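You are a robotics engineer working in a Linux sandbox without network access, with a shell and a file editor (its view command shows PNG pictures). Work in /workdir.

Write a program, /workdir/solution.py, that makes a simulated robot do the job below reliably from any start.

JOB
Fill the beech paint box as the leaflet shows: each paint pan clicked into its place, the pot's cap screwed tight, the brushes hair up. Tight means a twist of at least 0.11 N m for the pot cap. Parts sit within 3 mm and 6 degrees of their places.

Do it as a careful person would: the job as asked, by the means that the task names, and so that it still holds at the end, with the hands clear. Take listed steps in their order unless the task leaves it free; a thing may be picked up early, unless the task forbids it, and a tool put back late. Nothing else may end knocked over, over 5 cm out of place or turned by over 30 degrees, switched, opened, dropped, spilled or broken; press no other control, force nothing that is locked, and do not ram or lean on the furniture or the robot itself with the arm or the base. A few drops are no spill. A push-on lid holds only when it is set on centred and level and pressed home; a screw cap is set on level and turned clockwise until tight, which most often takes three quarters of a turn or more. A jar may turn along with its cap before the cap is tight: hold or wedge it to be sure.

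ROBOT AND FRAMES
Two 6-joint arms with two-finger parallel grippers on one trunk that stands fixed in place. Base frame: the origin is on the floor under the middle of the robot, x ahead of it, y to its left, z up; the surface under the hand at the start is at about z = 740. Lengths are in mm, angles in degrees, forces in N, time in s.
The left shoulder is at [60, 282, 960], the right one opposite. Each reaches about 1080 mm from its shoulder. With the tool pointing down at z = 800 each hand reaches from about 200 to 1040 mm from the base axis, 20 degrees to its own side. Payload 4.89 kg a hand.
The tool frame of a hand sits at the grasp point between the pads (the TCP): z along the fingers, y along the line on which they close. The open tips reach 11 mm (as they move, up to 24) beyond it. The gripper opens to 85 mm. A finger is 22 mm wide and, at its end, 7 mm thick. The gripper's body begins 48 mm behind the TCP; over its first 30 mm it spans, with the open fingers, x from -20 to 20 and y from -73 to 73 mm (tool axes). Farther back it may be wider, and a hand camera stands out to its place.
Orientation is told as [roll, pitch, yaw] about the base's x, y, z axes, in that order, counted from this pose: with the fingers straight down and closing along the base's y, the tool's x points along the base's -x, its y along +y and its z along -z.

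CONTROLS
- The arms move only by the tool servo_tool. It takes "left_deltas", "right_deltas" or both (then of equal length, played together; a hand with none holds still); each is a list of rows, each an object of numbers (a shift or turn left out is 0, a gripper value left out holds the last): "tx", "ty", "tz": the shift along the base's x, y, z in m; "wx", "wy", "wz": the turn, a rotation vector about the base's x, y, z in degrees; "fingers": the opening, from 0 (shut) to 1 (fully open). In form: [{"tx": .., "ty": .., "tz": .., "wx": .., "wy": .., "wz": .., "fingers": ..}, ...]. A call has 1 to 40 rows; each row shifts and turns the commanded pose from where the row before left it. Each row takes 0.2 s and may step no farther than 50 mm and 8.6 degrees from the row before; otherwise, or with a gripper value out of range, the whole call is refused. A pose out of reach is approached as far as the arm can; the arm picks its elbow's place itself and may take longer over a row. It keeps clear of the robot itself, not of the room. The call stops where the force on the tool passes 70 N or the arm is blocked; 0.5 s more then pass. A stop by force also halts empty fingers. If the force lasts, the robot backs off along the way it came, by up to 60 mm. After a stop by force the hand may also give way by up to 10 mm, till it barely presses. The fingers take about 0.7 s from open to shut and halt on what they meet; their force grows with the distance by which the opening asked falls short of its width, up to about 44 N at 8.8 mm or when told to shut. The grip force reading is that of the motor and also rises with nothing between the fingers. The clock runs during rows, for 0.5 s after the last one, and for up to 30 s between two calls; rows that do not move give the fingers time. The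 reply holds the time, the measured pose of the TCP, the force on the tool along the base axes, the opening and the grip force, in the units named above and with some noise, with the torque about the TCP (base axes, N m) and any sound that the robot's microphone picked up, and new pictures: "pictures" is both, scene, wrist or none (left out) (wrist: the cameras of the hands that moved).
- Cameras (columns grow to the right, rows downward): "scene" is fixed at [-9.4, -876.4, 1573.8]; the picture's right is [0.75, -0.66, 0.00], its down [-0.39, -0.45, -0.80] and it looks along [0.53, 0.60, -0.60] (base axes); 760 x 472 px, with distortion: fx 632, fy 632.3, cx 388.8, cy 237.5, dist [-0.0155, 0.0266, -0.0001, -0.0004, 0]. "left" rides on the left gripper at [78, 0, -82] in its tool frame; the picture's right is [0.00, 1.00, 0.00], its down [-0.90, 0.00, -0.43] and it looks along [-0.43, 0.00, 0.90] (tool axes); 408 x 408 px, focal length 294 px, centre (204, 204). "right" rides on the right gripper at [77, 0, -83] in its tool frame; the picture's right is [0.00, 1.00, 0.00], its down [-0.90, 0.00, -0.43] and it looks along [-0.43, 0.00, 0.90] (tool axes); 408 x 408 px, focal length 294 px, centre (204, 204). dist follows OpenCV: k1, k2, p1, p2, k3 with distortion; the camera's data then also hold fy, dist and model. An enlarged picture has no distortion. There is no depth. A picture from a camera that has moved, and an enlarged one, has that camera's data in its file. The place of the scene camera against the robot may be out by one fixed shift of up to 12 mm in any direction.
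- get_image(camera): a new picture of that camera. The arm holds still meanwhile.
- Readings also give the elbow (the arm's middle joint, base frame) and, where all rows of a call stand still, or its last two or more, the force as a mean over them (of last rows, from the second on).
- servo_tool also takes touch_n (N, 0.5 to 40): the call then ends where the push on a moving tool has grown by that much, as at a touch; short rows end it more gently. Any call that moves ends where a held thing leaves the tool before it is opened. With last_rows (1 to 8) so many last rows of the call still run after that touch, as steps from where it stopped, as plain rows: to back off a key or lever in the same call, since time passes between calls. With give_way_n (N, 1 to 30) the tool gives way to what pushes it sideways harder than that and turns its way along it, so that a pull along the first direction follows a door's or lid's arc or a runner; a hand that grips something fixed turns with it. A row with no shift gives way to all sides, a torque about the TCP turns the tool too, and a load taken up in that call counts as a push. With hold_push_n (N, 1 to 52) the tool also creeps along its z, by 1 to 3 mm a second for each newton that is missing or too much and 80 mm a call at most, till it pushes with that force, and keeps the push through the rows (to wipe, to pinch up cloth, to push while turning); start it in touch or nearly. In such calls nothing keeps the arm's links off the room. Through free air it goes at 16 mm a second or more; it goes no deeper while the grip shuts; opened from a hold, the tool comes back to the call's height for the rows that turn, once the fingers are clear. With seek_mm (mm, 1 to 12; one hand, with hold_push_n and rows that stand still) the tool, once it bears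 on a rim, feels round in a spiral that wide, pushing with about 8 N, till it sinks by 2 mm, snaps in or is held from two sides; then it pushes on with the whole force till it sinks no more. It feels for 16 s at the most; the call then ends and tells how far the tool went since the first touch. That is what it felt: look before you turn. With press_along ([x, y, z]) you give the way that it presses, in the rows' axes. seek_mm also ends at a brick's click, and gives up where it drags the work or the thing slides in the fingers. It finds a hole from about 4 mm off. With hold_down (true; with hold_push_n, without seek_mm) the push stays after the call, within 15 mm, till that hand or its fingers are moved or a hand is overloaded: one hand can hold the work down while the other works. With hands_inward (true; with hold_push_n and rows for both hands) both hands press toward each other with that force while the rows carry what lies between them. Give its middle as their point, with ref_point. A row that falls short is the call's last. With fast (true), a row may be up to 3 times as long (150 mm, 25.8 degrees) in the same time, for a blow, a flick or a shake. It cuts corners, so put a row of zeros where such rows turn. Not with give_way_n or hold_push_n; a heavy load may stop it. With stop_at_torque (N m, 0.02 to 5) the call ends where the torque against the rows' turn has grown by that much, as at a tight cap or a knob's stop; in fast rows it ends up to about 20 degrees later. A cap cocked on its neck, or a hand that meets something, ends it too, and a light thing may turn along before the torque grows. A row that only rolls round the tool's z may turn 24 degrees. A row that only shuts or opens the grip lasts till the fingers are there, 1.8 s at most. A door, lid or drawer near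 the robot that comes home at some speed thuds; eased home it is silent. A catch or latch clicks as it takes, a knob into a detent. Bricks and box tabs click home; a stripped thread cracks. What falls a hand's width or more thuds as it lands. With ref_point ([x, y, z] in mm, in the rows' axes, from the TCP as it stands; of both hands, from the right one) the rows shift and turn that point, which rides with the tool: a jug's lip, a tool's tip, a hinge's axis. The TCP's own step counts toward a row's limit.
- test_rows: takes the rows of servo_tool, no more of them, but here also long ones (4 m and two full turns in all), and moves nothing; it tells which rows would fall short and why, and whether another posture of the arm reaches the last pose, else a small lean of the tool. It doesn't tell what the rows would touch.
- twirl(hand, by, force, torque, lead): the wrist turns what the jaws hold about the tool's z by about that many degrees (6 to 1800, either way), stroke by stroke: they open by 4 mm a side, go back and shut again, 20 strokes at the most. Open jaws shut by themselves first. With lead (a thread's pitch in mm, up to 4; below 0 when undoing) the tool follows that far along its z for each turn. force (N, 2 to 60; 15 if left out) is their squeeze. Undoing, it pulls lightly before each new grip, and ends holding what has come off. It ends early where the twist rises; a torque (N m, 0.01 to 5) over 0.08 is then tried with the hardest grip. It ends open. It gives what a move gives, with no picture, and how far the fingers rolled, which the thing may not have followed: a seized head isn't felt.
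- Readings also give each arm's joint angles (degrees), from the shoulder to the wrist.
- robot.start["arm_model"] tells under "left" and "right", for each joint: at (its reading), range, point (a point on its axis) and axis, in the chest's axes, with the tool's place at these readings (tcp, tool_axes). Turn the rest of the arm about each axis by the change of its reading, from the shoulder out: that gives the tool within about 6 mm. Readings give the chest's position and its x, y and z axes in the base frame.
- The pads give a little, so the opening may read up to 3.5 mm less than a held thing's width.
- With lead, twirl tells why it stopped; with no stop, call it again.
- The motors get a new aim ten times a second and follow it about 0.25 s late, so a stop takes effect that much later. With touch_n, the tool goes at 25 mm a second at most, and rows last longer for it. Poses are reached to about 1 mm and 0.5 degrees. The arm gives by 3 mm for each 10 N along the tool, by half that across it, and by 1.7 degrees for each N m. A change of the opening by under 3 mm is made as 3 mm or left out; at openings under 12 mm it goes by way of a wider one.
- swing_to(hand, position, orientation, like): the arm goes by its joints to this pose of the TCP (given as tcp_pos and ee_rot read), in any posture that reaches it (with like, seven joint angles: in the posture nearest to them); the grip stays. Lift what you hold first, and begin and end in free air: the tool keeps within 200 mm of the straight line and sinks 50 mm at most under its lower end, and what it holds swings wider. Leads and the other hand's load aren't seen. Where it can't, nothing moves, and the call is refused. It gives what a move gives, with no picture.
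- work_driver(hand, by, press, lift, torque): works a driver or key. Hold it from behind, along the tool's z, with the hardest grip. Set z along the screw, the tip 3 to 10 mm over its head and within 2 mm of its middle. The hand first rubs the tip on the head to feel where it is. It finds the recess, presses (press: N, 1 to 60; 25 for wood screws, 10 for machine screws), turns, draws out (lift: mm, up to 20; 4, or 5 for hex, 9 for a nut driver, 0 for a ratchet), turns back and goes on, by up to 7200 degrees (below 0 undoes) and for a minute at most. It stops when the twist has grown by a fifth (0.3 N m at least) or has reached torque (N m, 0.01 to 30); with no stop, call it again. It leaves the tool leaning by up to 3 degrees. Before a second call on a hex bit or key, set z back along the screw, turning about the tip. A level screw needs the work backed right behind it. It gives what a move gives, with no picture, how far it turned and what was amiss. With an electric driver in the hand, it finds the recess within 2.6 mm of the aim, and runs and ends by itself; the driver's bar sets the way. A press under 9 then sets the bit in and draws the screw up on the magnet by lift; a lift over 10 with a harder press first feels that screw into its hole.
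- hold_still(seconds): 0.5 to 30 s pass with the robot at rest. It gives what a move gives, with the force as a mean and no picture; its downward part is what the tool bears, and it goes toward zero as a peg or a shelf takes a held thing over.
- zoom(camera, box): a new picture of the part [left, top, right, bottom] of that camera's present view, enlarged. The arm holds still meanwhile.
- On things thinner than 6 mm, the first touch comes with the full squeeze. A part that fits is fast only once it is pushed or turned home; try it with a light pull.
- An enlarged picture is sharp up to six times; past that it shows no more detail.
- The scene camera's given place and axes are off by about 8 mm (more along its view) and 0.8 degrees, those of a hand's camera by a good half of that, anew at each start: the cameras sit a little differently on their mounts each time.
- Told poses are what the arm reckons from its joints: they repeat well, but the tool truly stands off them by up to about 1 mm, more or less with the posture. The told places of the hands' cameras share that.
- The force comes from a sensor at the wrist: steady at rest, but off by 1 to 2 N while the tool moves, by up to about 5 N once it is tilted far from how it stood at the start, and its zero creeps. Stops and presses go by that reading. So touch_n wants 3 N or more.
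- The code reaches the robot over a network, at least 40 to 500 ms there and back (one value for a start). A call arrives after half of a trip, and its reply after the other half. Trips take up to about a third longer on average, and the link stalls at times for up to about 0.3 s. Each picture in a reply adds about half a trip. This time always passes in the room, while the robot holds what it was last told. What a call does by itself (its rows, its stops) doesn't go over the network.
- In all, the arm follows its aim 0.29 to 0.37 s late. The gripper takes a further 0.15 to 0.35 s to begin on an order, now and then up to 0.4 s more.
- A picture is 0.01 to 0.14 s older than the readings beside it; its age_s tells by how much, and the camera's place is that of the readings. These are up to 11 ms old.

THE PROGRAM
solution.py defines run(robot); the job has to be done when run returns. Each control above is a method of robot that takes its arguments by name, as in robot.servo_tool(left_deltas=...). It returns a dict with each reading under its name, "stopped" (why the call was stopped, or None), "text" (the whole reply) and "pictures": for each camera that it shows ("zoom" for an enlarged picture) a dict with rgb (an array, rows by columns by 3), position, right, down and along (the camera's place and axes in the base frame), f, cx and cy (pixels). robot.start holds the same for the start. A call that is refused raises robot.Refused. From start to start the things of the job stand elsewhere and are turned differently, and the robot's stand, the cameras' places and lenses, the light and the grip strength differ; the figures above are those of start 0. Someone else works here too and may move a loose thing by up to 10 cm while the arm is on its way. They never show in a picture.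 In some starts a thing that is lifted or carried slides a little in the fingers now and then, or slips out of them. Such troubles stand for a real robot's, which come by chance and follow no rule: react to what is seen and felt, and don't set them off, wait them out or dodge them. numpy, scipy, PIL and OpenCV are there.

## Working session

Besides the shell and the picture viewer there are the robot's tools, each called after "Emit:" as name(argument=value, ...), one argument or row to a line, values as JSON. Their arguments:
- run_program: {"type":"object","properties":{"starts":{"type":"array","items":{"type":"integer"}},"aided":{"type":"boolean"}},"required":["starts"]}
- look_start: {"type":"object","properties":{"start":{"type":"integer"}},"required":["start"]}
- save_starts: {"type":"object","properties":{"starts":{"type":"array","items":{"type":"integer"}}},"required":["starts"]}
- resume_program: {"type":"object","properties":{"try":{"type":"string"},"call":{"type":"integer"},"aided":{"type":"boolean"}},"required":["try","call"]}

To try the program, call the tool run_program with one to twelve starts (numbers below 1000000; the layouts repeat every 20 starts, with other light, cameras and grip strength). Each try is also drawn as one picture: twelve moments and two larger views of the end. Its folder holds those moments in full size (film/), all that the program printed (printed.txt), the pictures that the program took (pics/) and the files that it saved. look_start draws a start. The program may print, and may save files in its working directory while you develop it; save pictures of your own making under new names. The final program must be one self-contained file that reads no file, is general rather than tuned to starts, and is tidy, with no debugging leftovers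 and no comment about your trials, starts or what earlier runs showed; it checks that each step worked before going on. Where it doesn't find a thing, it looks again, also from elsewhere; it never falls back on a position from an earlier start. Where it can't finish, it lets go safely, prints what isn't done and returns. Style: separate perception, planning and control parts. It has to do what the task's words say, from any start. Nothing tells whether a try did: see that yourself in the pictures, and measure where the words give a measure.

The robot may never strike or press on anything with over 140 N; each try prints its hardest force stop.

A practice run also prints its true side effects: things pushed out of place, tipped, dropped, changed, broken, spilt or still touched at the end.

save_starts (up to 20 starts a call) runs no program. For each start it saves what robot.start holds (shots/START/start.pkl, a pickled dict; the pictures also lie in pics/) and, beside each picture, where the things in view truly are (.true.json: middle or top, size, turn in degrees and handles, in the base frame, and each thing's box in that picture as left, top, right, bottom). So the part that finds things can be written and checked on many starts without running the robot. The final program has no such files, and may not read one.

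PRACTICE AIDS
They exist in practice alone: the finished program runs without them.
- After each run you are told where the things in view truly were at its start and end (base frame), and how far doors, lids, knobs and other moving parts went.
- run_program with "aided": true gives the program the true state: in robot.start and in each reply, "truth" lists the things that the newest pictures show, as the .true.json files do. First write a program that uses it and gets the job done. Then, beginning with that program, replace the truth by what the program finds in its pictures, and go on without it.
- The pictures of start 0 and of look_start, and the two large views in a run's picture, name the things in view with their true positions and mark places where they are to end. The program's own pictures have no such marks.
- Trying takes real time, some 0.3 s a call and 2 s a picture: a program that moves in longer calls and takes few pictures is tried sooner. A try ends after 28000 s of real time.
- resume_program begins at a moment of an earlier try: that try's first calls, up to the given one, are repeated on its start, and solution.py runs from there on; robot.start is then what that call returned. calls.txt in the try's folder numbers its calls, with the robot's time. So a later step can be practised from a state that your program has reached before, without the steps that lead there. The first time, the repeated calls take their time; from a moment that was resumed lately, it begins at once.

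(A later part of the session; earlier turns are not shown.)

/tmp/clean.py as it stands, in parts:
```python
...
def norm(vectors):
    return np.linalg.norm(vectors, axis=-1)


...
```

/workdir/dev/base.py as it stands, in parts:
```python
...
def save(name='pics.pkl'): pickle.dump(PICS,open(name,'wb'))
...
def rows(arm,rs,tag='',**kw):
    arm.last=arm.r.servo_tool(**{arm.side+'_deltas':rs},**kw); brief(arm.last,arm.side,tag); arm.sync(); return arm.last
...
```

Emit:
run_program(
  starts=[100,101,102,103,104,105,106,107,108,109],
)

```text
start 100: the program ran to its end; ended at 998 s after 631 calls; force stops 0; side effects: none; picture: runs/026_start100/film.png
truly, at the start (base frame, mm): beech paint box middle [682.0, 7.0, 763.0], turned 101.0 degrees; red paintbrush middle [752.0, -280.0, 756.0], turned -176.0 degrees; green paintbrush middle [801.0, -273.0, 756.0], turned 8.0 degrees; mixing dish middle [656.0, -218.0, 748.0], turned -136.0 degrees; square water pot middle [884.0, -345.0, 762.0], turned 105.0 degrees; block eraser middle [572.0, -172.0, 748.0], turned 151.0 degrees; yellow paint pan middle [846.0, 403.0, 745.0], turned 40.0 degrees; orange paint pan middle [778.0, 237.0, 745.0], turned 154.0 degrees; red paint pan middle [849.0, 102.0, 745.0], turned 100.0 degrees; pink paint pan middle [561.0, 240.0, 745.0], turned 120.0 degrees; purple paint pan middle [717.0, 228.0, 745.0], turned -91.0 degrees; blue paint pan middle [778.0, 305.0, 745.0], turned -109.0 degrees; teal paint pan middle [563.0, 421.0, 745.0], turned -152.0 degrees; green paint pan middle [922.0, 288.0, 745.0], turned 117.0 degrees; beige paint pan middle [639.0, 231.0, 745.0], turned 33.0 degrees; brown paint pan middle [816.0, -19.0, 745.0], turned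 -4.0 degrees
truly, at the end (base frame, mm): beech paint box middle [683.0, 7.0, 763.0], turned 101.0 degrees; red paintbrush middle [645.0, -106.0, 829.0], turned 133.0 degrees; green paintbrush middle [636.0, -63.0, 828.0], turned -9.0 degrees; mixing dish middle [702.0, 96.0, 763.0], turned -69.0 degrees; square water pot middle [633.0, 81.0, 770.0], turned 100.0 degrees; block eraser middle [627.0, -8.0, 763.0], turned 101.0 degrees; yellow paint pan middle [693.0, -94.0, 766.0], turned -79.0 degrees; orange paint pan middle [688.0, -72.0, 766.0], turned 101.0 degrees; red paint pan middle [684.0, -50.0, 766.0], turned 101.0 degrees; pink paint pan middle [679.0, -27.0, 766.0], turned 101.0 degrees; purple paint pan middle [675.0, -5.0, 766.0], turned -79.0 degrees; blue paint pan middle [670.0, 17.0, 766.0], turned -79.0 degrees; teal paint pan middle [746.0, -84.0, 766.0], turned 101.0 degrees; green paint pan middle [742.0, -61.0, 766.0], turned 101.0 degrees; beige paint pan middle [738.0, -39.0, 766.0], turned 101.0 degrees; brown paint pan middle [733.0, -17.0, 766.0], turned -79.0 degrees
The yellow pan: it slipped out of the fingers.
The grey pan: it slipped out of the fingers.
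The paint box is filled.

start 101: the program ran to its end; ended at 940 s after 745 calls; force stops 0; side effects: none; picture: runs/026_start101/film.png
truly, at the start (base frame, mm): beech paint box middle [682.0, -60.0, 763.0], turned -89.0 degrees; red paintbrush middle [690.0, -356.0, 756.0], turned -157.0 degrees; green paintbrush middle [734.0, -334.0, 756.0], turned 27.0 degrees; mixing dish middle [569.0, -272.0, 748.0], turned 158.0 degrees; square water pot middle [582.0, -357.0, 762.0], turned 91.0 degrees; block eraser middle [699.0, -518.0, 748.0], turned 75.0 degrees; yellow paint pan middle [785.0, 401.0, 745.0], turned 142.0 degrees; orange paint pan middle [721.0, 360.0, 745.0], turned -139.0 degrees; red paint pan middle [722.0, 225.0, 745.0], turned -90.0 degrees; pink paint pan middle [938.0, 156.0, 745.0], turned -111.0 degrees; purple paint pan middle [551.0, 241.0, 745.0], turned 113.0 degrees; blue paint pan middle [660.0, -247.0, 745.0], turned 90.0 degrees; teal paint pan middle [655.0, 101.0, 745.0], turned -86.0 degrees; green paint pan middle [453.0, 83.0, 745.0], turned -141.0 degrees; beige paint pan middle [712.0, 125.0, 745.0], turned -29.0 degrees; brown paint pan middle [724.0, -242.0, 745.0], turned -73.0 degrees
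truly, at the end (base frame, mm): beech paint box middle [595.0, -56.0, 763.0], turned -87.0 degrees; mixing dish middle [564.0, -141.0, 763.0], turned 172.0 degrees; square water pot middle [634.0, -137.0, 770.0], turned 93.0 degrees; block eraser middle [654.0, -49.0, 763.0], turned 93.0 degrees; yellow paint pan middle [600.0, 45.0, 766.0], turned 93.0 degrees; orange paint pan middle [601.0, 23.0, 766.0], turned -87.0 degrees; red paint pan middle [603.0, 0.0, 766.0], turned -87.0 degrees; pink paint pan middle [604.0, -23.0, 766.0], turned -87.0 degrees; purple paint pan middle [605.0, -45.0, 766.0], turned 93.0 degrees; blue paint pan middle [606.0, -68.0, 766.0], turned 93.0 degrees; teal paint pan middle [545.0, 43.0, 766.0], turned -87.0 degrees; green paint pan middle [547.0, 20.0, 766.0], turned -88.0 degrees; beige paint pan middle [548.0, -3.0, 766.0], turned -87.0 degrees; brown paint pan middle [549.0, -25.0, 766.0], turned -87.0 degrees; grey paint pan middle [550.0, -48.0, 766.0], turned 93.0 degrees; black paint pan middle [551.0, -71.0, 766.0], turned -87.0 degrees
Trying again, as the box has been moved.
The purple pan: it slid in the fingers.
The paint box is filled.

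start 102: the program ran to its end; ended at 758 s after 550 calls; force stops 0; side effects: none; picture: runs/026_start102/film.png
truly, at the start (base frame, mm): beech paint box middle [583.0, 57.0, 763.0], turned -162.0 degrees; red paintbrush middle [596.0, -200.0, 756.0], turned -174.0 degrees; green paintbrush middle [644.0, -192.0, 756.0], turned 10.0 degrees; mixing dish middle [480.0, -111.0, 748.0], turned -148.0 degrees; square water pot middle [661.0, -347.0, 762.0], turned 152.0 degrees; block eraser middle [436.0, -226.0, 748.0], turned 78.0 degrees; yellow paint pan middle [686.0, 272.0, 745.0], turned -110.0 degrees; orange paint pan middle [733.0, 361.0, 745.0], turned -62.0 degrees; red paint pan middle [527.0, 477.0, 745.0], turned 101.0 degrees; pink paint pan middle [694.0, -93.0, 745.0], turned 143.0 degrees; purple paint pan middle [627.0, 206.0, 745.0], turned -71.0 degrees; blue paint pan middle [538.0, 252.0, 745.0], turned 121.0 degrees; teal paint pan middle [646.0, 377.0, 745.0], turned 84.0 degrees; green paint pan middle [587.0, 341.0, 745.0], turned -110.0 degrees; beige paint pan middle [545.0, 198.0, 745.0], turned 99.0 degrees; brown paint pan middle [855.0, 239.0, 745.0], turned -116.0 degrees
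truly, at the end (base frame, mm): beech paint box middle [583.0, 57.0, 763.0], turned -162.0 degrees; red paintbrush middle [700.0, 32.0, 829.0], turned 70.0 degrees; green paintbrush middle [658.0, 19.0, 828.0], turned 108.0 degrees; mixing dish middle [493.0, 65.0, 763.0], turned -145.0 degrees; square water pot middle [515.0, -1.0, 770.0], turned -163.0 degrees; block eraser middle [605.0, 2.0, 763.0], turned 18.0 degrees; yellow paint pan middle [683.0, 78.0, 766.0], turned -162.0 degrees; orange paint pan middle [661.0, 71.0, 766.0], turned -162.0 degrees; red paint pan middle [639.0, 64.0, 766.0], turned 18.0 degrees; pink paint pan middle [618.0, 57.0, 766.0], turned -162.0 degrees; purple paint pan middle [596.0, 50.0, 766.0], turned -162.0 degrees; blue paint pan middle [575.0, 43.0, 766.0], turned 18.0 degrees; teal paint pan middle [666.0, 130.0, 766.0], turned 18.0 degrees; green paint pan middle [644.0, 123.0, 766.0], turned -162.0 degrees; beige paint pan middle [622.0, 116.0, 766.0], turned 18.0 degrees; brown paint pan middle [601.0, 109.0, 766.0], turned -162.0 degrees
The paint box is filled.

start 103: the program ran to its end; ended at 780 s after 567 calls; force stops 0; side effects: none; picture: runs/026_start103/film.png
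truly, at the start (base frame, mm): beech paint box middle [587.0, 30.0, 763.0], turned -90.0 degrees; red paintbrush middle [554.0, -182.0, 756.0], turned 173.0 degrees; green paintbrush middle [603.0, -185.0, 756.0], turned -2.0 degrees; mixing dish middle [669.0, -236.0, 748.0], turned -160.0 degrees; square water pot middle [372.0, -1.0, 762.0], turned -134.0 degrees; block eraser middle [470.0, -181.0, 748.0], turned 107.0 degrees; yellow paint pan middle [595.0, 217.0, 745.0], turned -110.0 degrees; orange paint pan middle [519.0, 508.0, 745.0], turned -167.0 degrees; red paint pan middle [471.0, 145.0, 745.0], turned 48.0 degrees; pink paint pan middle [400.0, 282.0, 745.0], turned -154.0 degrees; purple paint pan middle [609.0, 442.0, 745.0], turned -51.0 degrees; blue paint pan middle [555.0, 433.0, 745.0], turned 136.0 degrees; teal paint pan middle [658.0, 358.0, 745.0], turned -148.0 degrees; green paint pan middle [690.0, 128.0, 745.0], turned -172.0 degrees; beige paint pan middle [646.0, 218.0, 745.0], turned 3.0 degrees; brown paint pan middle [779.0, 361.0, 745.0], turned -132.0 degrees
truly, at the end (base frame, mm): beech paint box middle [586.0, 30.0, 763.0], turned -90.0 degrees; mixing dish middle [551.0, -53.0, 763.0], turned -128.0 degrees; square water pot middle [621.0, -53.0, 770.0], turned 180.0 degrees; block eraser middle [645.0, 34.0, 763.0], turned 90.0 degrees; yellow paint pan middle [597.0, 131.0, 766.0], turned -90.0 degrees; orange paint pan middle [597.0, 108.0, 766.0], turned 90.0 degrees; red paint pan middle [597.0, 86.0, 766.0], turned 90.0 degrees; pink paint pan middle [597.0, 63.0, 766.0], turned -90.0 degrees; purple paint pan middle [597.0, 40.0, 766.0], turned -90.0 degrees; blue paint pan middle [597.0, 17.0, 766.0],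 turned 90.0 degrees; teal paint pan middle [542.0, 131.0, 766.0], turned -90.0 degrees; green paint pan middle [542.0, 108.0, 766.0], turned -90.0 degrees; beige paint pan middle [542.0, 86.0, 766.0], turned -90.0 degrees; brown paint pan middle [542.0, 63.0, 766.0], turned -90.0 degrees; grey paint pan middle [542.0, 40.0, 766.0], turned -90.0 degrees; black paint pan middle [542.0, 17.0, 766.0], turned -90.0 degrees
The paint box is filled.

start 104: the program ran to its end; ended at 877 s after 593 calls; force stops 0; side effects: none; picture: runs/026_start104/film.png
truly, at the start (base frame, mm): beech paint box middle [458.0, 16.0, 763.0], turned -16.0 degrees; red paintbrush middle [524.0, -232.0, 756.0], turned 177.0 degrees; green paintbrush middle [572.0, -231.0, 756.0], turned 1.0 degrees; mixing dish middle [440.0, -148.0, 748.0], turned 131.0 degrees; square water pot middle [425.0, -226.0, 762.0], turned 17.0 degrees; block eraser middle [529.0, -413.0, 748.0], turned -22.0 degrees; yellow paint pan middle [639.0, 433.0, 745.0], turned -120.0 degrees; orange paint pan middle [524.0, 170.0, 745.0], turned 52.0 degrees; red paint pan middle [581.0, 515.0, 745.0], turned -16.0 degrees; pink paint pan middle [680.0, 255.0, 745.0], turned 175.0 degrees; purple paint pan middle [582.0, 468.0, 745.0], turned 102.0 degrees; blue paint pan middle [579.0, 184.0, 745.0], turned -115.0 degrees; teal paint pan middle [640.0, -3.0, 745.0], turned 10.0 degrees; green paint pan middle [472.0, 225.0, 745.0], turned -134.0 degrees; beige paint pan middle [743.0, 236.0, 745.0], turned 66.0 degrees; brown paint pan middle [818.0, 263.0, 745.0], turned 121.0 degrees
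truly, at the end (base frame, mm): beech paint box middle [458.0, 15.0, 763.0], turned -16.0 degrees; red paintbrush middle [376.0, 102.0, 829.0], turned -165.0 degrees; green paintbrush middle [417.0, 89.0, 828.0], turned -168.0 degrees; mixing dish middle [528.0, -42.0, 763.0], turned 127.0 degrees; square water pot middle [548.0, 25.0, 770.0], turned 74.0 degrees; block eraser middle [471.0, 73.0, 763.0], turned -17.0 degrees; yellow paint pan middle [364.0, 54.0, 766.0], turned 164.0 degrees; orange paint pan middle [386.0, 48.0, 766.0], turned -16.0 degrees; red paint pan middle [408.0, 41.0, 766.0], turned -16.0 degrees; pink paint pan middle [429.0, 35.0, 766.0], turned 164.0 degrees; purple paint pan middle [451.0, 28.0, 766.0], turned -16.0 degrees; blue paint pan middle [473.0, 22.0, 766.0], turned 163.0 degrees; teal paint pan middle [348.0, 1.0, 766.0], turned -16.0 degrees; green paint pan middle [370.0, -5.0, 766.0], turned 164.0 degrees; beige paint pan middle [392.0, -12.0, 766.0], turned -17.0 degrees; brown paint pan middle [414.0, -18.0, 766.0], turned 164.0 degrees
The paint box is filled.

start 105: the program ran to its end; ended at 933 s after 586 calls; force stops 0; side effects: none; picture: runs/026_start105/film.png
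truly, at the start (base frame, mm): beech paint box middle [517.0, -25.0, 763.0], turned -64.0 degrees; red paintbrush middle [549.0, -299.0, 756.0], turned -162.0 degrees; green paintbrush middle [594.0, -281.0, 756.0], turned 22.0 degrees; mixing dish middle [642.0, -423.0, 748.0], turned 171.0 degrees; square water pot middle [700.0, -326.0, 762.0], turned 79.0 degrees; block eraser middle [400.0, -231.0, 748.0], turned 134.0 degrees; yellow paint pan middle [676.0, 173.0, 745.0], turned 16.0 degrees; orange paint pan middle [677.0, 70.0, 745.0], turned -83.0 degrees; red paint pan middle [790.0, 322.0, 745.0], turned -161.0 degrees; pink paint pan middle [636.0, 385.0, 745.0], turned 106.0 degrees; purple paint pan middle [365.0, 296.0, 745.0], turned -116.0 degrees; blue paint pan middle [574.0, 199.0, 745.0], turned 109.0 degrees; teal paint pan middle [499.0, 215.0, 745.0], turned 69.0 degrees; green paint pan middle [352.0, 88.0, 745.0], turned -134.0 degrees; beige paint pan middle [828.0, 218.0, 745.0], turned 156.0 degrees; brown paint pan middle [582.0, 367.0, 745.0], turned 128.0 degrees
truly, at the end (base frame, mm): beech paint box middle [518.0, -24.0, 763.0], turned -64.0 degrees; red paintbrush middle [526.0, 94.0, 829.0], turned -13.0 degrees; green paintbrush middle [545.0, 56.0, 828.0], turned 164.0 degrees; mixing dish middle [522.0, -115.0, 763.0], turned -127.0 degrees; square water pot middle [586.0, -84.0, 770.0], turned 116.0 degrees; block eraser middle [569.0, 6.0, 763.0], turned 116.0 degrees; yellow paint pan middle [483.0, 71.0, 766.0], turned -64.0 degrees; orange paint pan middle [493.0, 51.0, 766.0], turned -64.0 degrees; red paint pan middle [503.0, 31.0, 766.0], turned 116.0 degrees; pink paint pan middle [513.0, 10.0, 766.0],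 turned 116.0 degrees; purple paint pan middle [523.0, -10.0, 766.0], turned -64.0 degrees; blue paint pan middle [533.0, -31.0, 766.0], turned 116.0 degrees; teal paint pan middle [434.0, 47.0, 766.0], turned 116.0 degrees; green paint pan middle [444.0, 27.0, 766.0], turned -64.0 degrees; beige paint pan middle [454.0, 7.0, 766.0], turned 116.0 degrees; brown paint pan middle [464.0, -14.0, 766.0], turned 116.0 degrees
The black pan: it slid in the fingers.
The paint box is filled.

start 106: the program ran to its end; ended at 773 s after 556 calls; force stops 0; side effects: none; picture: runs/026_start106/film.png
truly, at the start (base frame, mm): beech paint box middle [429.0, 57.0, 763.0], turned 179.0 degrees; red paintbrush middle [524.0, -135.0, 756.0], turned 155.0 degrees; green paintbrush middle [569.0, -153.0, 756.0], turned -21.0 degrees; mixing dish middle [426.0, -257.0, 748.0], turned 99.0 degrees; square water pot middle [656.0, -21.0, 762.0], turned -23.0 degrees; block eraser middle [652.0, -253.0, 748.0], turned 25.0 degrees; yellow paint pan middle [559.0, 179.0, 745.0], turned -99.0 degrees; orange paint pan middle [436.0, 202.0, 745.0], turned -84.0 degrees; red paint pan middle [456.0, 508.0, 745.0], turned 53.0 degrees; pink paint pan middle [459.0, 338.0, 745.0], turned -24.0 degrees; purple paint pan middle [511.0, 207.0, 745.0], turned -91.0 degrees; blue paint pan middle [623.0, 462.0, 745.0], turned -144.0 degrees; teal paint pan middle [642.0, 325.0, 745.0], turned 100.0 degrees; green paint pan middle [697.0, 289.0, 745.0], turned 126.0 degrees; beige paint pan middle [798.0, 534.0, 745.0], turned 17.0 degrees; brown paint pan middle [562.0, 269.0, 745.0], turned 36.0 degrees
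truly, at the end (base frame, mm): beech paint box middle [432.0, 55.0, 763.0], turned 178.0 degrees; red paintbrush middle [533.0, -9.0, 829.0], turned 129.0 degrees; green paintbrush middle [490.0, -7.0, 828.0], turned 8.0 degrees; mixing dish middle [350.0, 93.0, 763.0], turned 111.0 degrees; square water pot middle [347.0, 23.0, 770.0], turned -3.0 degrees; block eraser middle [434.0, -4.0, 763.0], turned -2.0 degrees; yellow paint pan middle [532.0, 41.0, 766.0], turned 178.0 degrees; orange paint pan middle [509.0, 41.0, 766.0], turned -2.0 degrees; red paint pan middle [487.0, 42.0, 766.0], turned -2.0 degrees; pink paint pan middle [464.0, 43.0, 766.0], turned -2.0 degrees; purple paint pan middle [441.0, 44.0, 766.0], turned 178.0 degrees; blue paint pan middle [419.0, 45.0, 766.0], turned 178.0 degrees; teal paint pan middle [534.0, 95.0, 766.0], turned -2.0 degrees; green paint pan middle [511.0, 96.0, 766.0], turned 178.0 degrees; beige paint pan middle [489.0, 97.0, 766.0], turned -2.0 degrees; brown paint pan middle [466.0, 98.0, 766.0], turned -2.0 degrees
The paint box is filled.

start 107: the program ran to its end; ended at 730 s after 542 calls; force stops 0; side effects: none; picture: runs/026_start107/film.png
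truly, at the start (base frame, mm): beech paint box middle [464.0, 70.0, 763.0], turned -5.0 degrees; red paintbrush middle [565.0, -165.0, 756.0], turned 160.0 degrees; green paintbrush middle [612.0, -178.0, 756.0], turned -15.0 degrees; mixing dish middle [650.0, 31.0, 748.0], turned 140.0 degrees; square water pot middle [462.0, -216.0, 762.0], turned 37.0 degrees; block eraser middle [676.0, -154.0, 748.0], turned -60.0 degrees; yellow paint pan middle [541.0, 501.0, 745.0], turned 126.0 degrees; orange paint pan middle [379.0, 305.0, 745.0], turned -1.0 degrees; red paint pan middle [623.0, 341.0, 745.0], turned 74.0 degrees; pink paint pan middle [626.0, 467.0, 745.0], turned 30.0 degrees; purple paint pan middle [638.0, 610.0, 745.0], turned 167.0 degrees; blue paint pan middle [596.0, 253.0, 745.0], turned 10.0 degrees; teal paint pan middle [700.0, 244.0, 745.0], turned -14.0 degrees; green paint pan middle [425.0, 463.0, 745.0], turned -126.0 degrees; beige paint pan middle [483.0, 375.0, 745.0], turned 124.0 degrees; brown paint pan middle [506.0, 566.0, 745.0], turned -114.0 degrees
truly, at the end (base frame, mm): beech paint box middle [464.0, 70.0, 763.0], turned -5.0 degrees; red paintbrush middle [367.0, 138.0, 829.0], turned -175.0 degrees; mixing dish middle [544.0, 28.0, 763.0], turned 155.0 degrees; square water pot middle [550.0, 97.0, 770.0], turned 84.0 degrees; block eraser middle [465.0, 129.0, 763.0], turned -5.0 degrees; yellow paint pan middle [364.0, 89.0, 766.0], turned 175.0 degrees; orange paint pan middle [387.0, 87.0, 766.0], turned -5.0 degrees; red paint pan middle [409.0, 85.0, 766.0], turned -5.0 degrees; pink paint pan middle [432.0, 83.0, 766.0], turned -5.0 degrees; purple paint pan middle [455.0, 82.0, 766.0], turned 176.0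 degrees; blue paint pan middle [477.0, 80.0, 766.0], turned -5.0 degrees; teal paint pan middle [359.0, 34.0, 766.0], turned -5.0 degrees; green paint pan middle [382.0, 32.0, 766.0], turned 175.0 degrees; beige paint pan middle [405.0, 31.0, 766.0], turned -5.0 degrees; brown paint pan middle [427.0, 29.0, 766.0], turned 175.0 degrees; grey paint pan middle [450.0, 27.0, 766.0], turned -5.0 degrees
The paint box is filled.

start 108: the program ran to its end; ended at 912 s after 656 calls; force stops 0; side effects: none; picture: runs/026_start108/film.png
truly, at the start (base frame, mm): beech paint box middle [487.0, -84.0, 763.0], turned -91.0 degrees; red paintbrush middle [589.0, -330.0, 756.0], turned -178.0 degrees; green paintbrush middle [638.0, -325.0, 756.0], turned 6.0 degrees; mixing dish middle [698.0, -228.0, 748.0], turned -5.0 degrees; square water pot middle [481.0, -325.0, 762.0], turned 21.0 degrees; block eraser middle [694.0, -309.0, 748.0], turned 169.0 degrees; yellow paint pan middle [643.0, 153.0, 745.0], turned -16.0 degrees; orange paint pan middle [496.0, 174.0, 745.0], turned -170.0 degrees; red paint pan middle [633.0, 250.0, 745.0], turned 160.0 degrees; pink paint pan middle [686.0, 113.0, 745.0], turned 172.0 degrees; purple paint pan middle [693.0, 52.0, 745.0], turned 43.0 degrees; blue paint pan middle [441.0, 338.0, 745.0], turned 180.0 degrees; teal paint pan middle [557.0, 124.0, 745.0], turned 143.0 degrees; green paint pan middle [708.0, 371.0, 745.0], turned 30.0 degrees; beige paint pan middle [463.0, 118.0, 745.0], turned -43.0 degrees; brown paint pan middle [617.0, 42.0, 745.0], turned 134.0 degrees
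truly, at the end (base frame, mm): beech paint box middle [487.0, -83.0, 763.0], turned -91.0 degrees; mixing dish middle [450.0, -166.0, 763.0], turned -19.0 degrees; square water pot middle [520.0, -167.0, 770.0], turned -1.0 degrees; block eraser middle [546.0, -80.0, 763.0], turned -91.0 degrees; yellow paint pan middle [499.0, 17.0, 766.0], turned -91.0 degrees; orange paint pan middle [499.0, -5.0, 766.0], turned 89.0 degrees; red paint pan middle [499.0, -28.0, 766.0], turned 89.0 degrees; pink paint pan middle [498.0, -51.0, 766.0], turned 89.0 degrees; purple paint pan middle [498.0, -73.0, 766.0], turned 89.0 degrees; blue paint pan middle [497.0, -96.0, 766.0], turned 89.0 degrees; teal paint pan middle [444.0, 18.0, 766.0], turned 89.0 degrees; green paint pan middle [444.0, -4.0, 766.0], turned -91.0 degrees; beige paint pan middle [444.0, -27.0, 766.0], turned -91.0 degrees; brown paint pan middle [443.0, -50.0, 766.0], turned 89.0 degrees; grey paint pan middle [443.0, -72.0, 766.0], turned 89.0 degrees; black paint pan middle [442.0, -95.0, 766.0], turned -91.0 degrees
The yellow pan: it slid in the fingers.
The green pan: the fingers did not get hold of it.
The brown pan: it slid in the fingers.
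The eraser: it slid in the fingers.
The paint box is filled.

start 109: the program ran to its end; ended at 1037 s after 552 calls; force stops 0; side effects: none; picture: runs/026_start109/film.png
truly, at the start (base frame, mm): beech paint box middle [668.0, 106.0, 763.0], turned -18.0 degrees; red paintbrush middle [715.0, -122.0, 756.0], turned 165.0 degrees; green paintbrush middle [763.0, -132.0, 756.0], turned -11.0 degrees; mixing dish middle [575.0, -85.0, 748.0], turned 133.0 degrees; square water pot middle [469.0, -278.0, 762.0], turned 125.0 degrees; block eraser middle [565.0, -168.0, 748.0], turned -38.0 degrees; yellow paint pan middle [586.0, 487.0, 745.0], turned 51.0 degrees; orange paint pan middle [720.0, 415.0, 745.0], turned 137.0 degrees; red paint pan middle [530.0, 258.0, 745.0], turned 100.0 degrees; pink paint pan middle [681.0, 328.0, 745.0], turned -173.0 degrees; purple paint pan middle [665.0, 600.0, 745.0], turned 89.0 degrees; blue paint pan middle [789.0, 261.0, 745.0], turned 6.0 degrees; teal paint pan middle [654.0, 253.0, 745.0], turned 103.0 degrees; green paint pan middle [551.0, 332.0, 745.0], turned -120.0 degrees; beige paint pan middle [641.0, 497.0, 745.0], turned 51.0 degrees; brown paint pan middle [888.0, 388.0, 745.0], turned 28.0 degrees
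truly, at the end (base frame, mm): beech paint box middle [668.0, 107.0, 763.0], turned -18.0 degrees; red paintbrush middle [587.0, 194.0, 829.0], turned -7.0 degrees; green paintbrush middle [629.0, 181.0, 828.0], turned 131.0 degrees; mixing dish middle [736.0, 49.0, 763.0], turned 129.0 degrees; square water pot middle [758.0, 115.0, 770.0], turned 163.0 degrees; block eraser middle [681.0, 163.0, 763.0], turned -18.0 degrees; yellow paint pan middle [575.0, 147.0, 766.0], turned -18.0 degrees; orange paint pan middle [596.0, 140.0, 766.0], turned 162.0 degrees; red paint pan middle [618.0, 134.0, 766.0], turned 163.0 degrees; pink paint pan middle [640.0, 127.0, 766.0], turned 162.0 degrees; purple paint pan middle [661.0, 120.0, 766.0], turned -18.0 degrees; blue paint pan middle [683.0, 113.0, 766.0], turned -17.0 degrees; teal paint pan middle [558.0, 95.0, 766.0], turned 163.0 degrees; green paint pan middle [580.0, 88.0, 766.0], turned 163.0 degrees; beige paint pan middle [601.0, 81.0, 766.0], turned -17.0 degrees; brown paint pan middle [623.0, 74.0, 766.0], turned -17.0 degrees
The paint box is filled.
```

```bash
cd /workdir; md5sum solution.py runs/026_start100/solution.py; ls runs/026_start100/pics | tail -6; ls runs/026_start100/pics | wc -l; ls runs/026_start100; cat > dev/t75.py <<'E'
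import sys,glob,numpy as np
from PIL import Image, ImageDraw
runs=sys.argv[2:]; rows=[]
for r in runs:
    f=sorted(glob.glob(f'/workdir/runs/{r}/pics/*.png'))
    ims=[Image.open(x).convert('RGB').resize((400,400),Image.LANCZOS) for x in (f[-5],f[-4],f[-2],f[-1])]
    ImageDraw.Draw(ims[0]).text((5,5),r,fill=(255,255,0))
    rows.append(np.hstack([np.array(i) for i in ims]))
Image.fromarray(np.vstack(rows)).save(f'/workdir/viz/{sys.argv[1]}.png')
E
python3 dev/t75.py e1 026_start100 026_start101 026_start102; python3 dev/t75.py e2 026_start103 026_start104 026_start105; python3 dev/t75.py e3 026_start106 026_start107 026_start108 026_start109
```

```text
4e7ce96c485d5be1b4ec99e6545d63ec  solution.py
4e7ce96c485d5be1b4ec99e6545d63ec  runs/026_start100/solution.py
684_zoom.json
684_zoom.png
685_zoom.json
685_zoom.png
686_zoom.json
686_zoom.png
562
calls.txt
film
film.png
pics
printed.txt
solution.py
```

View /workdir/viz/e1.png

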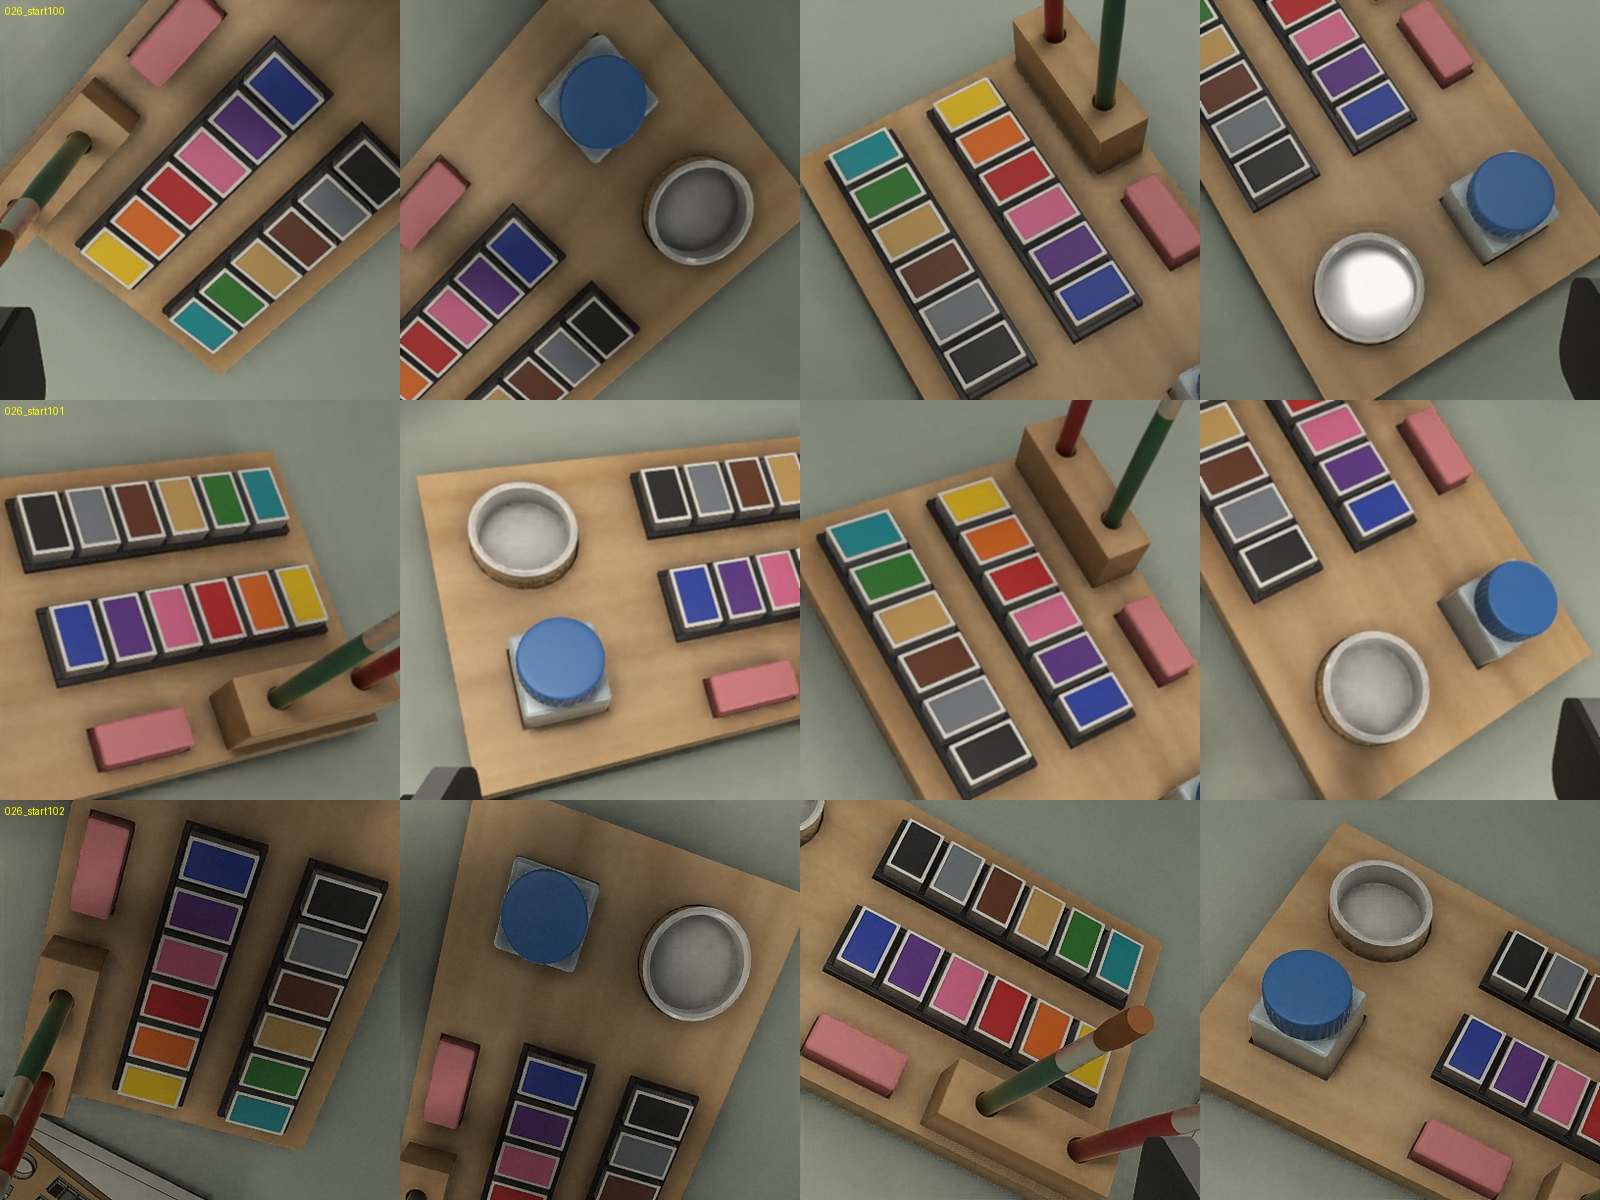

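View /workdir/viz/e2.png

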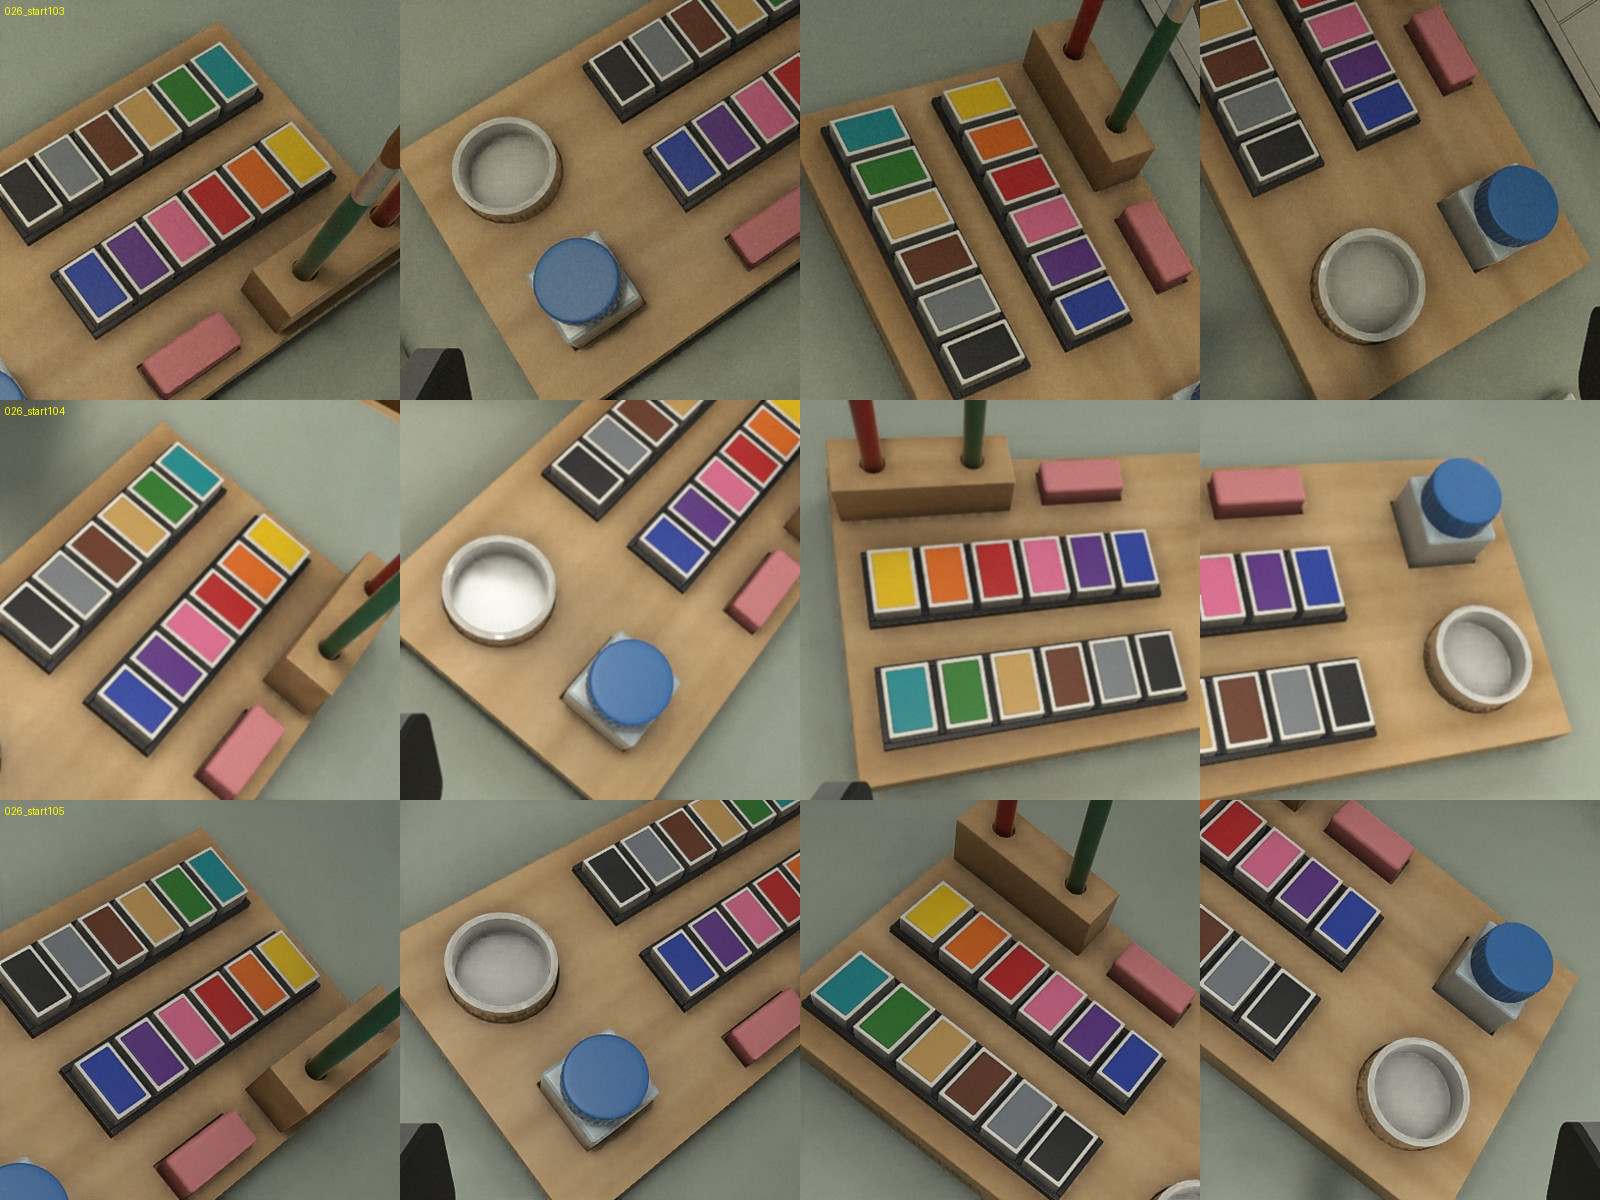

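View /workdir/viz/e3.png

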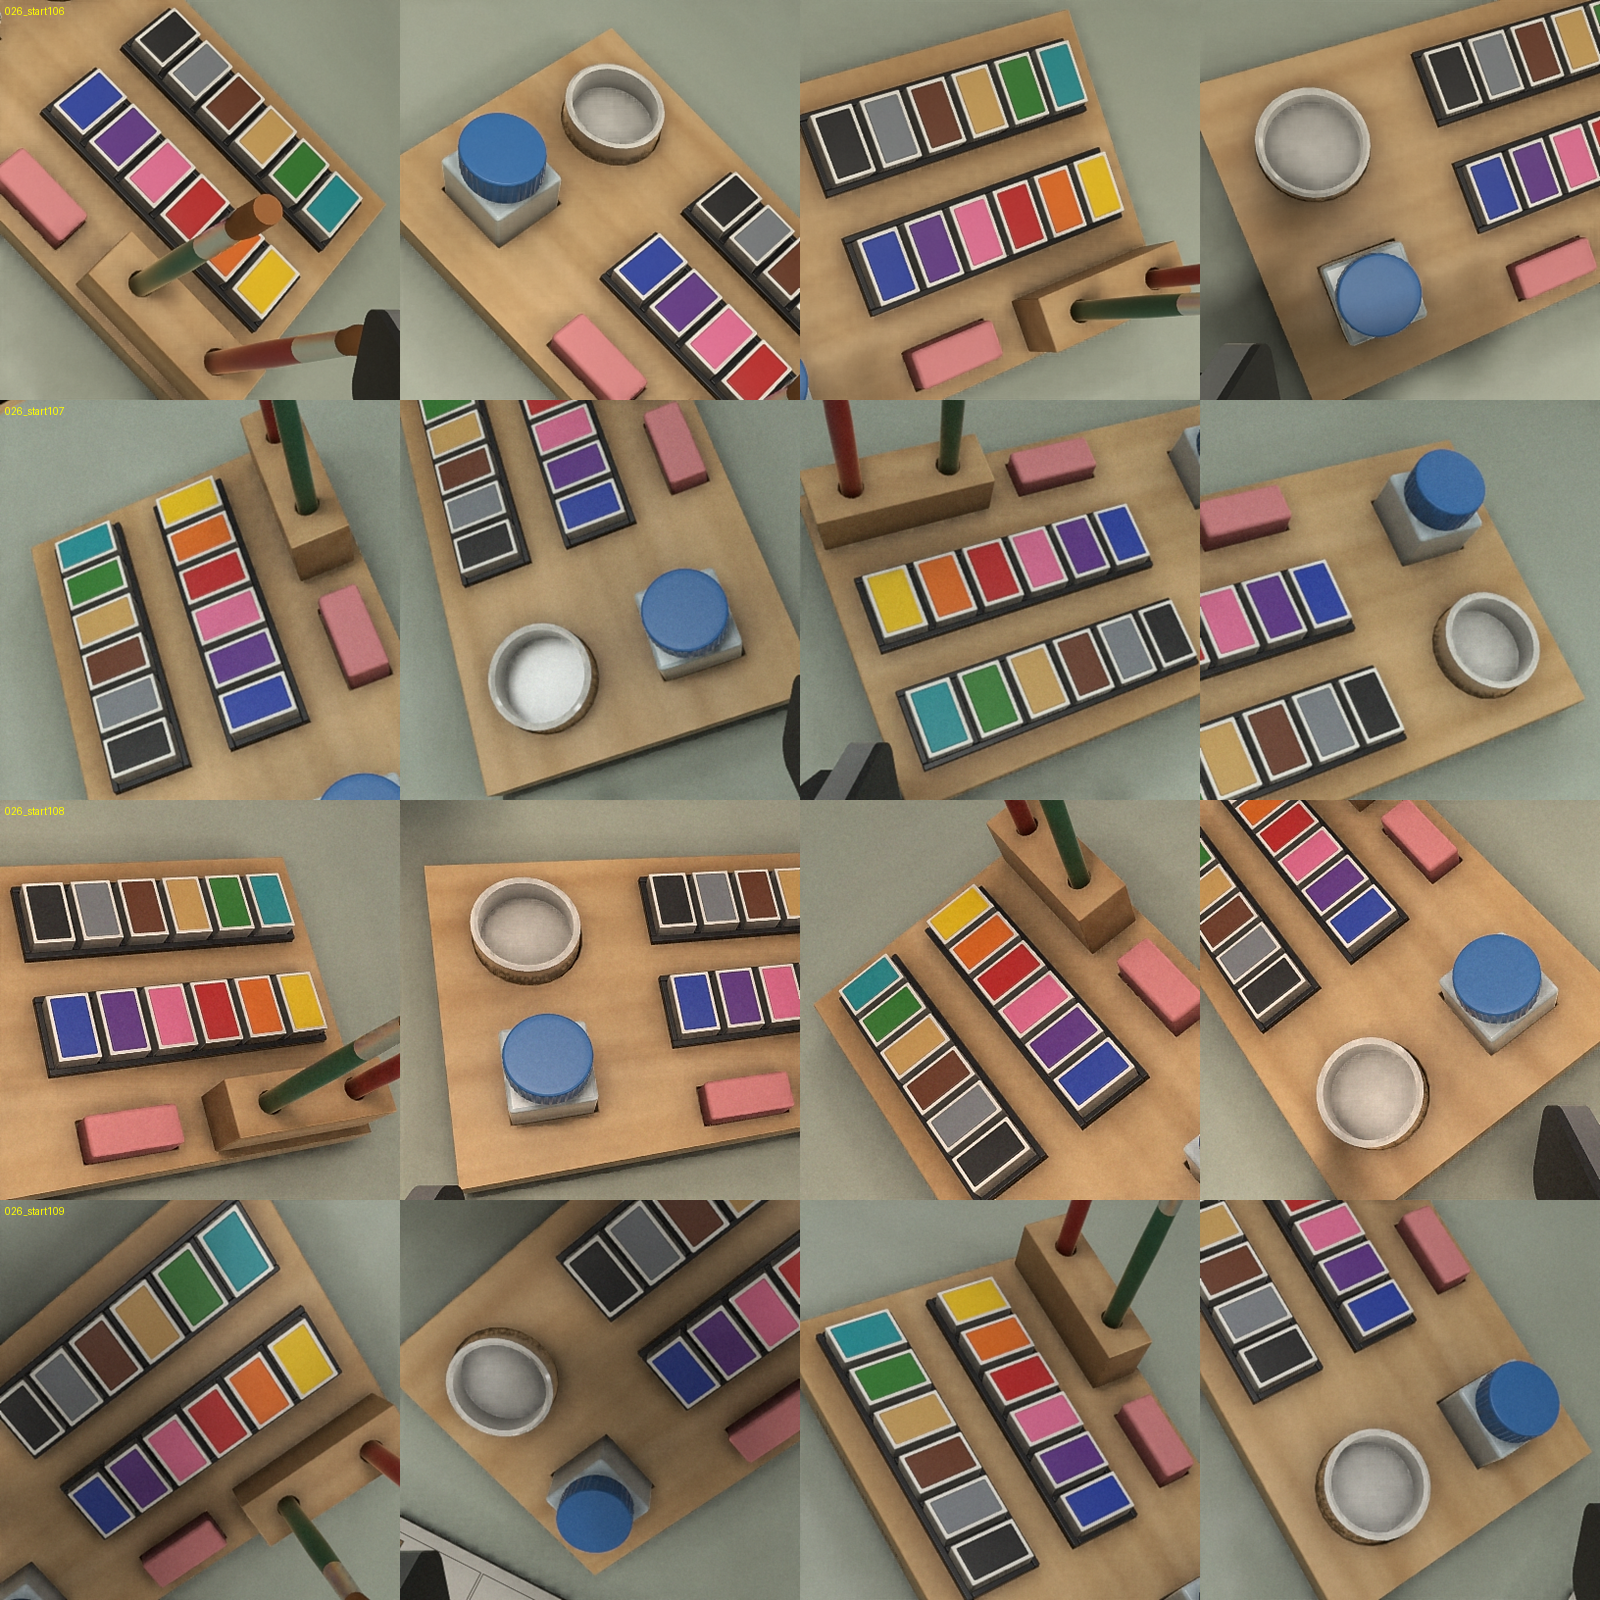

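```bash
cd /workdir; cat > dev/t76.py <<'E'
import numpy as np
H=dict(r=(-103.16,59.64),g=(-60.16,59.64),d=(83.02,-35.57),p=(83.0,34.52),e=(-4.1,58.53))
def check(T):
    for s,(b,parts) in T.items():
        a=np.radians(b[2]); R=np.array([[np.cos(a),-np.sin(a)],[np.sin(a),np.cos(a)]])
        print(s,{k:round(float(np.linalg.norm(np.array(v)-b[:2]-R@H[k])),1) for k,v in parts.items()})
if __name__=='__main__': check({
100:((683,7,101),dict(r=(645,-106),g=(636,-63),d=(702,96),p=(633,81),e=(627,-8))),
101:((595,-56,-87),dict(d=(564,-141),p=(634,-137),e=(654,-49))),
102:((583,57,-162),dict(r=(700,32),g=(658,19),d=(493,65),p=(515,-1),e=(605,2))),
103:((586,30,-90),dict(d=(551,-53),p=(621,-53),e=(645,34))),
104:((458,15,-16),dict(r=(376,102),g=(417,89),d=(528,-42),p=(548,25),e=(471,73))),
105:((518,-24,-64),dict(r=(526,94),g=(545,56),d=(522,-115),p=(586,-84),e=(569,6))),
106:((432,55,178),dict(r=(533,-9),g=(490,-7),d=(350,93),p=(347,23),e=(434,-4))),
107:((464,70,-5),dict(r=(367,138),d=(544,28),p=(550,97),e=(465,129))),
108:((487,-83,-91),dict(d=(450,-166),p=(520,-167),e=(546,-80))),
109:((668,107,-18),dict(r=(587,194),g=(629,181),d=(736,49),p=(758,115),e=(681,163)))})
E
python3 dev/t76.py
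```

```text
100 {'r': 0.9, 'g': 0.4, 'd': 0.7, 'p': 0.9, 'e': 0.7}
101 {'d': 0.3, 'p': 0.2, 'e': 0.8}
102 {'r': 0.5, 'g': 0.7, 'd': 0.2, 'p': 0.5, 'e': 0.6}
103 {'d': 0.6, 'p': 0.5, 'e': 0.5}
104 {'r': 1.4, 'g': 0.4, 'd': 0.1, 'p': 0.8, 'e': 1.0}
105 {'r': 0.9, 'g': 0.3, 'd': 0.9, 'p': 0.8, 'e': 0.7}
106 {'r': 0.8, 'g': 0.3, 'd': 0.5, 'p': 0.9, 'e': 0.4}
107 {'r': 0.7, 'd': 0.8, 'p': 0.3, 'e': 0.3}
108 {'d': 0.6, 'p': 0.4, 'e': 0.4}
109 {'r': 2.1, 'g': 1.3, 'd': 1.5, 'p': 0.9, 'e': 1.5}
```

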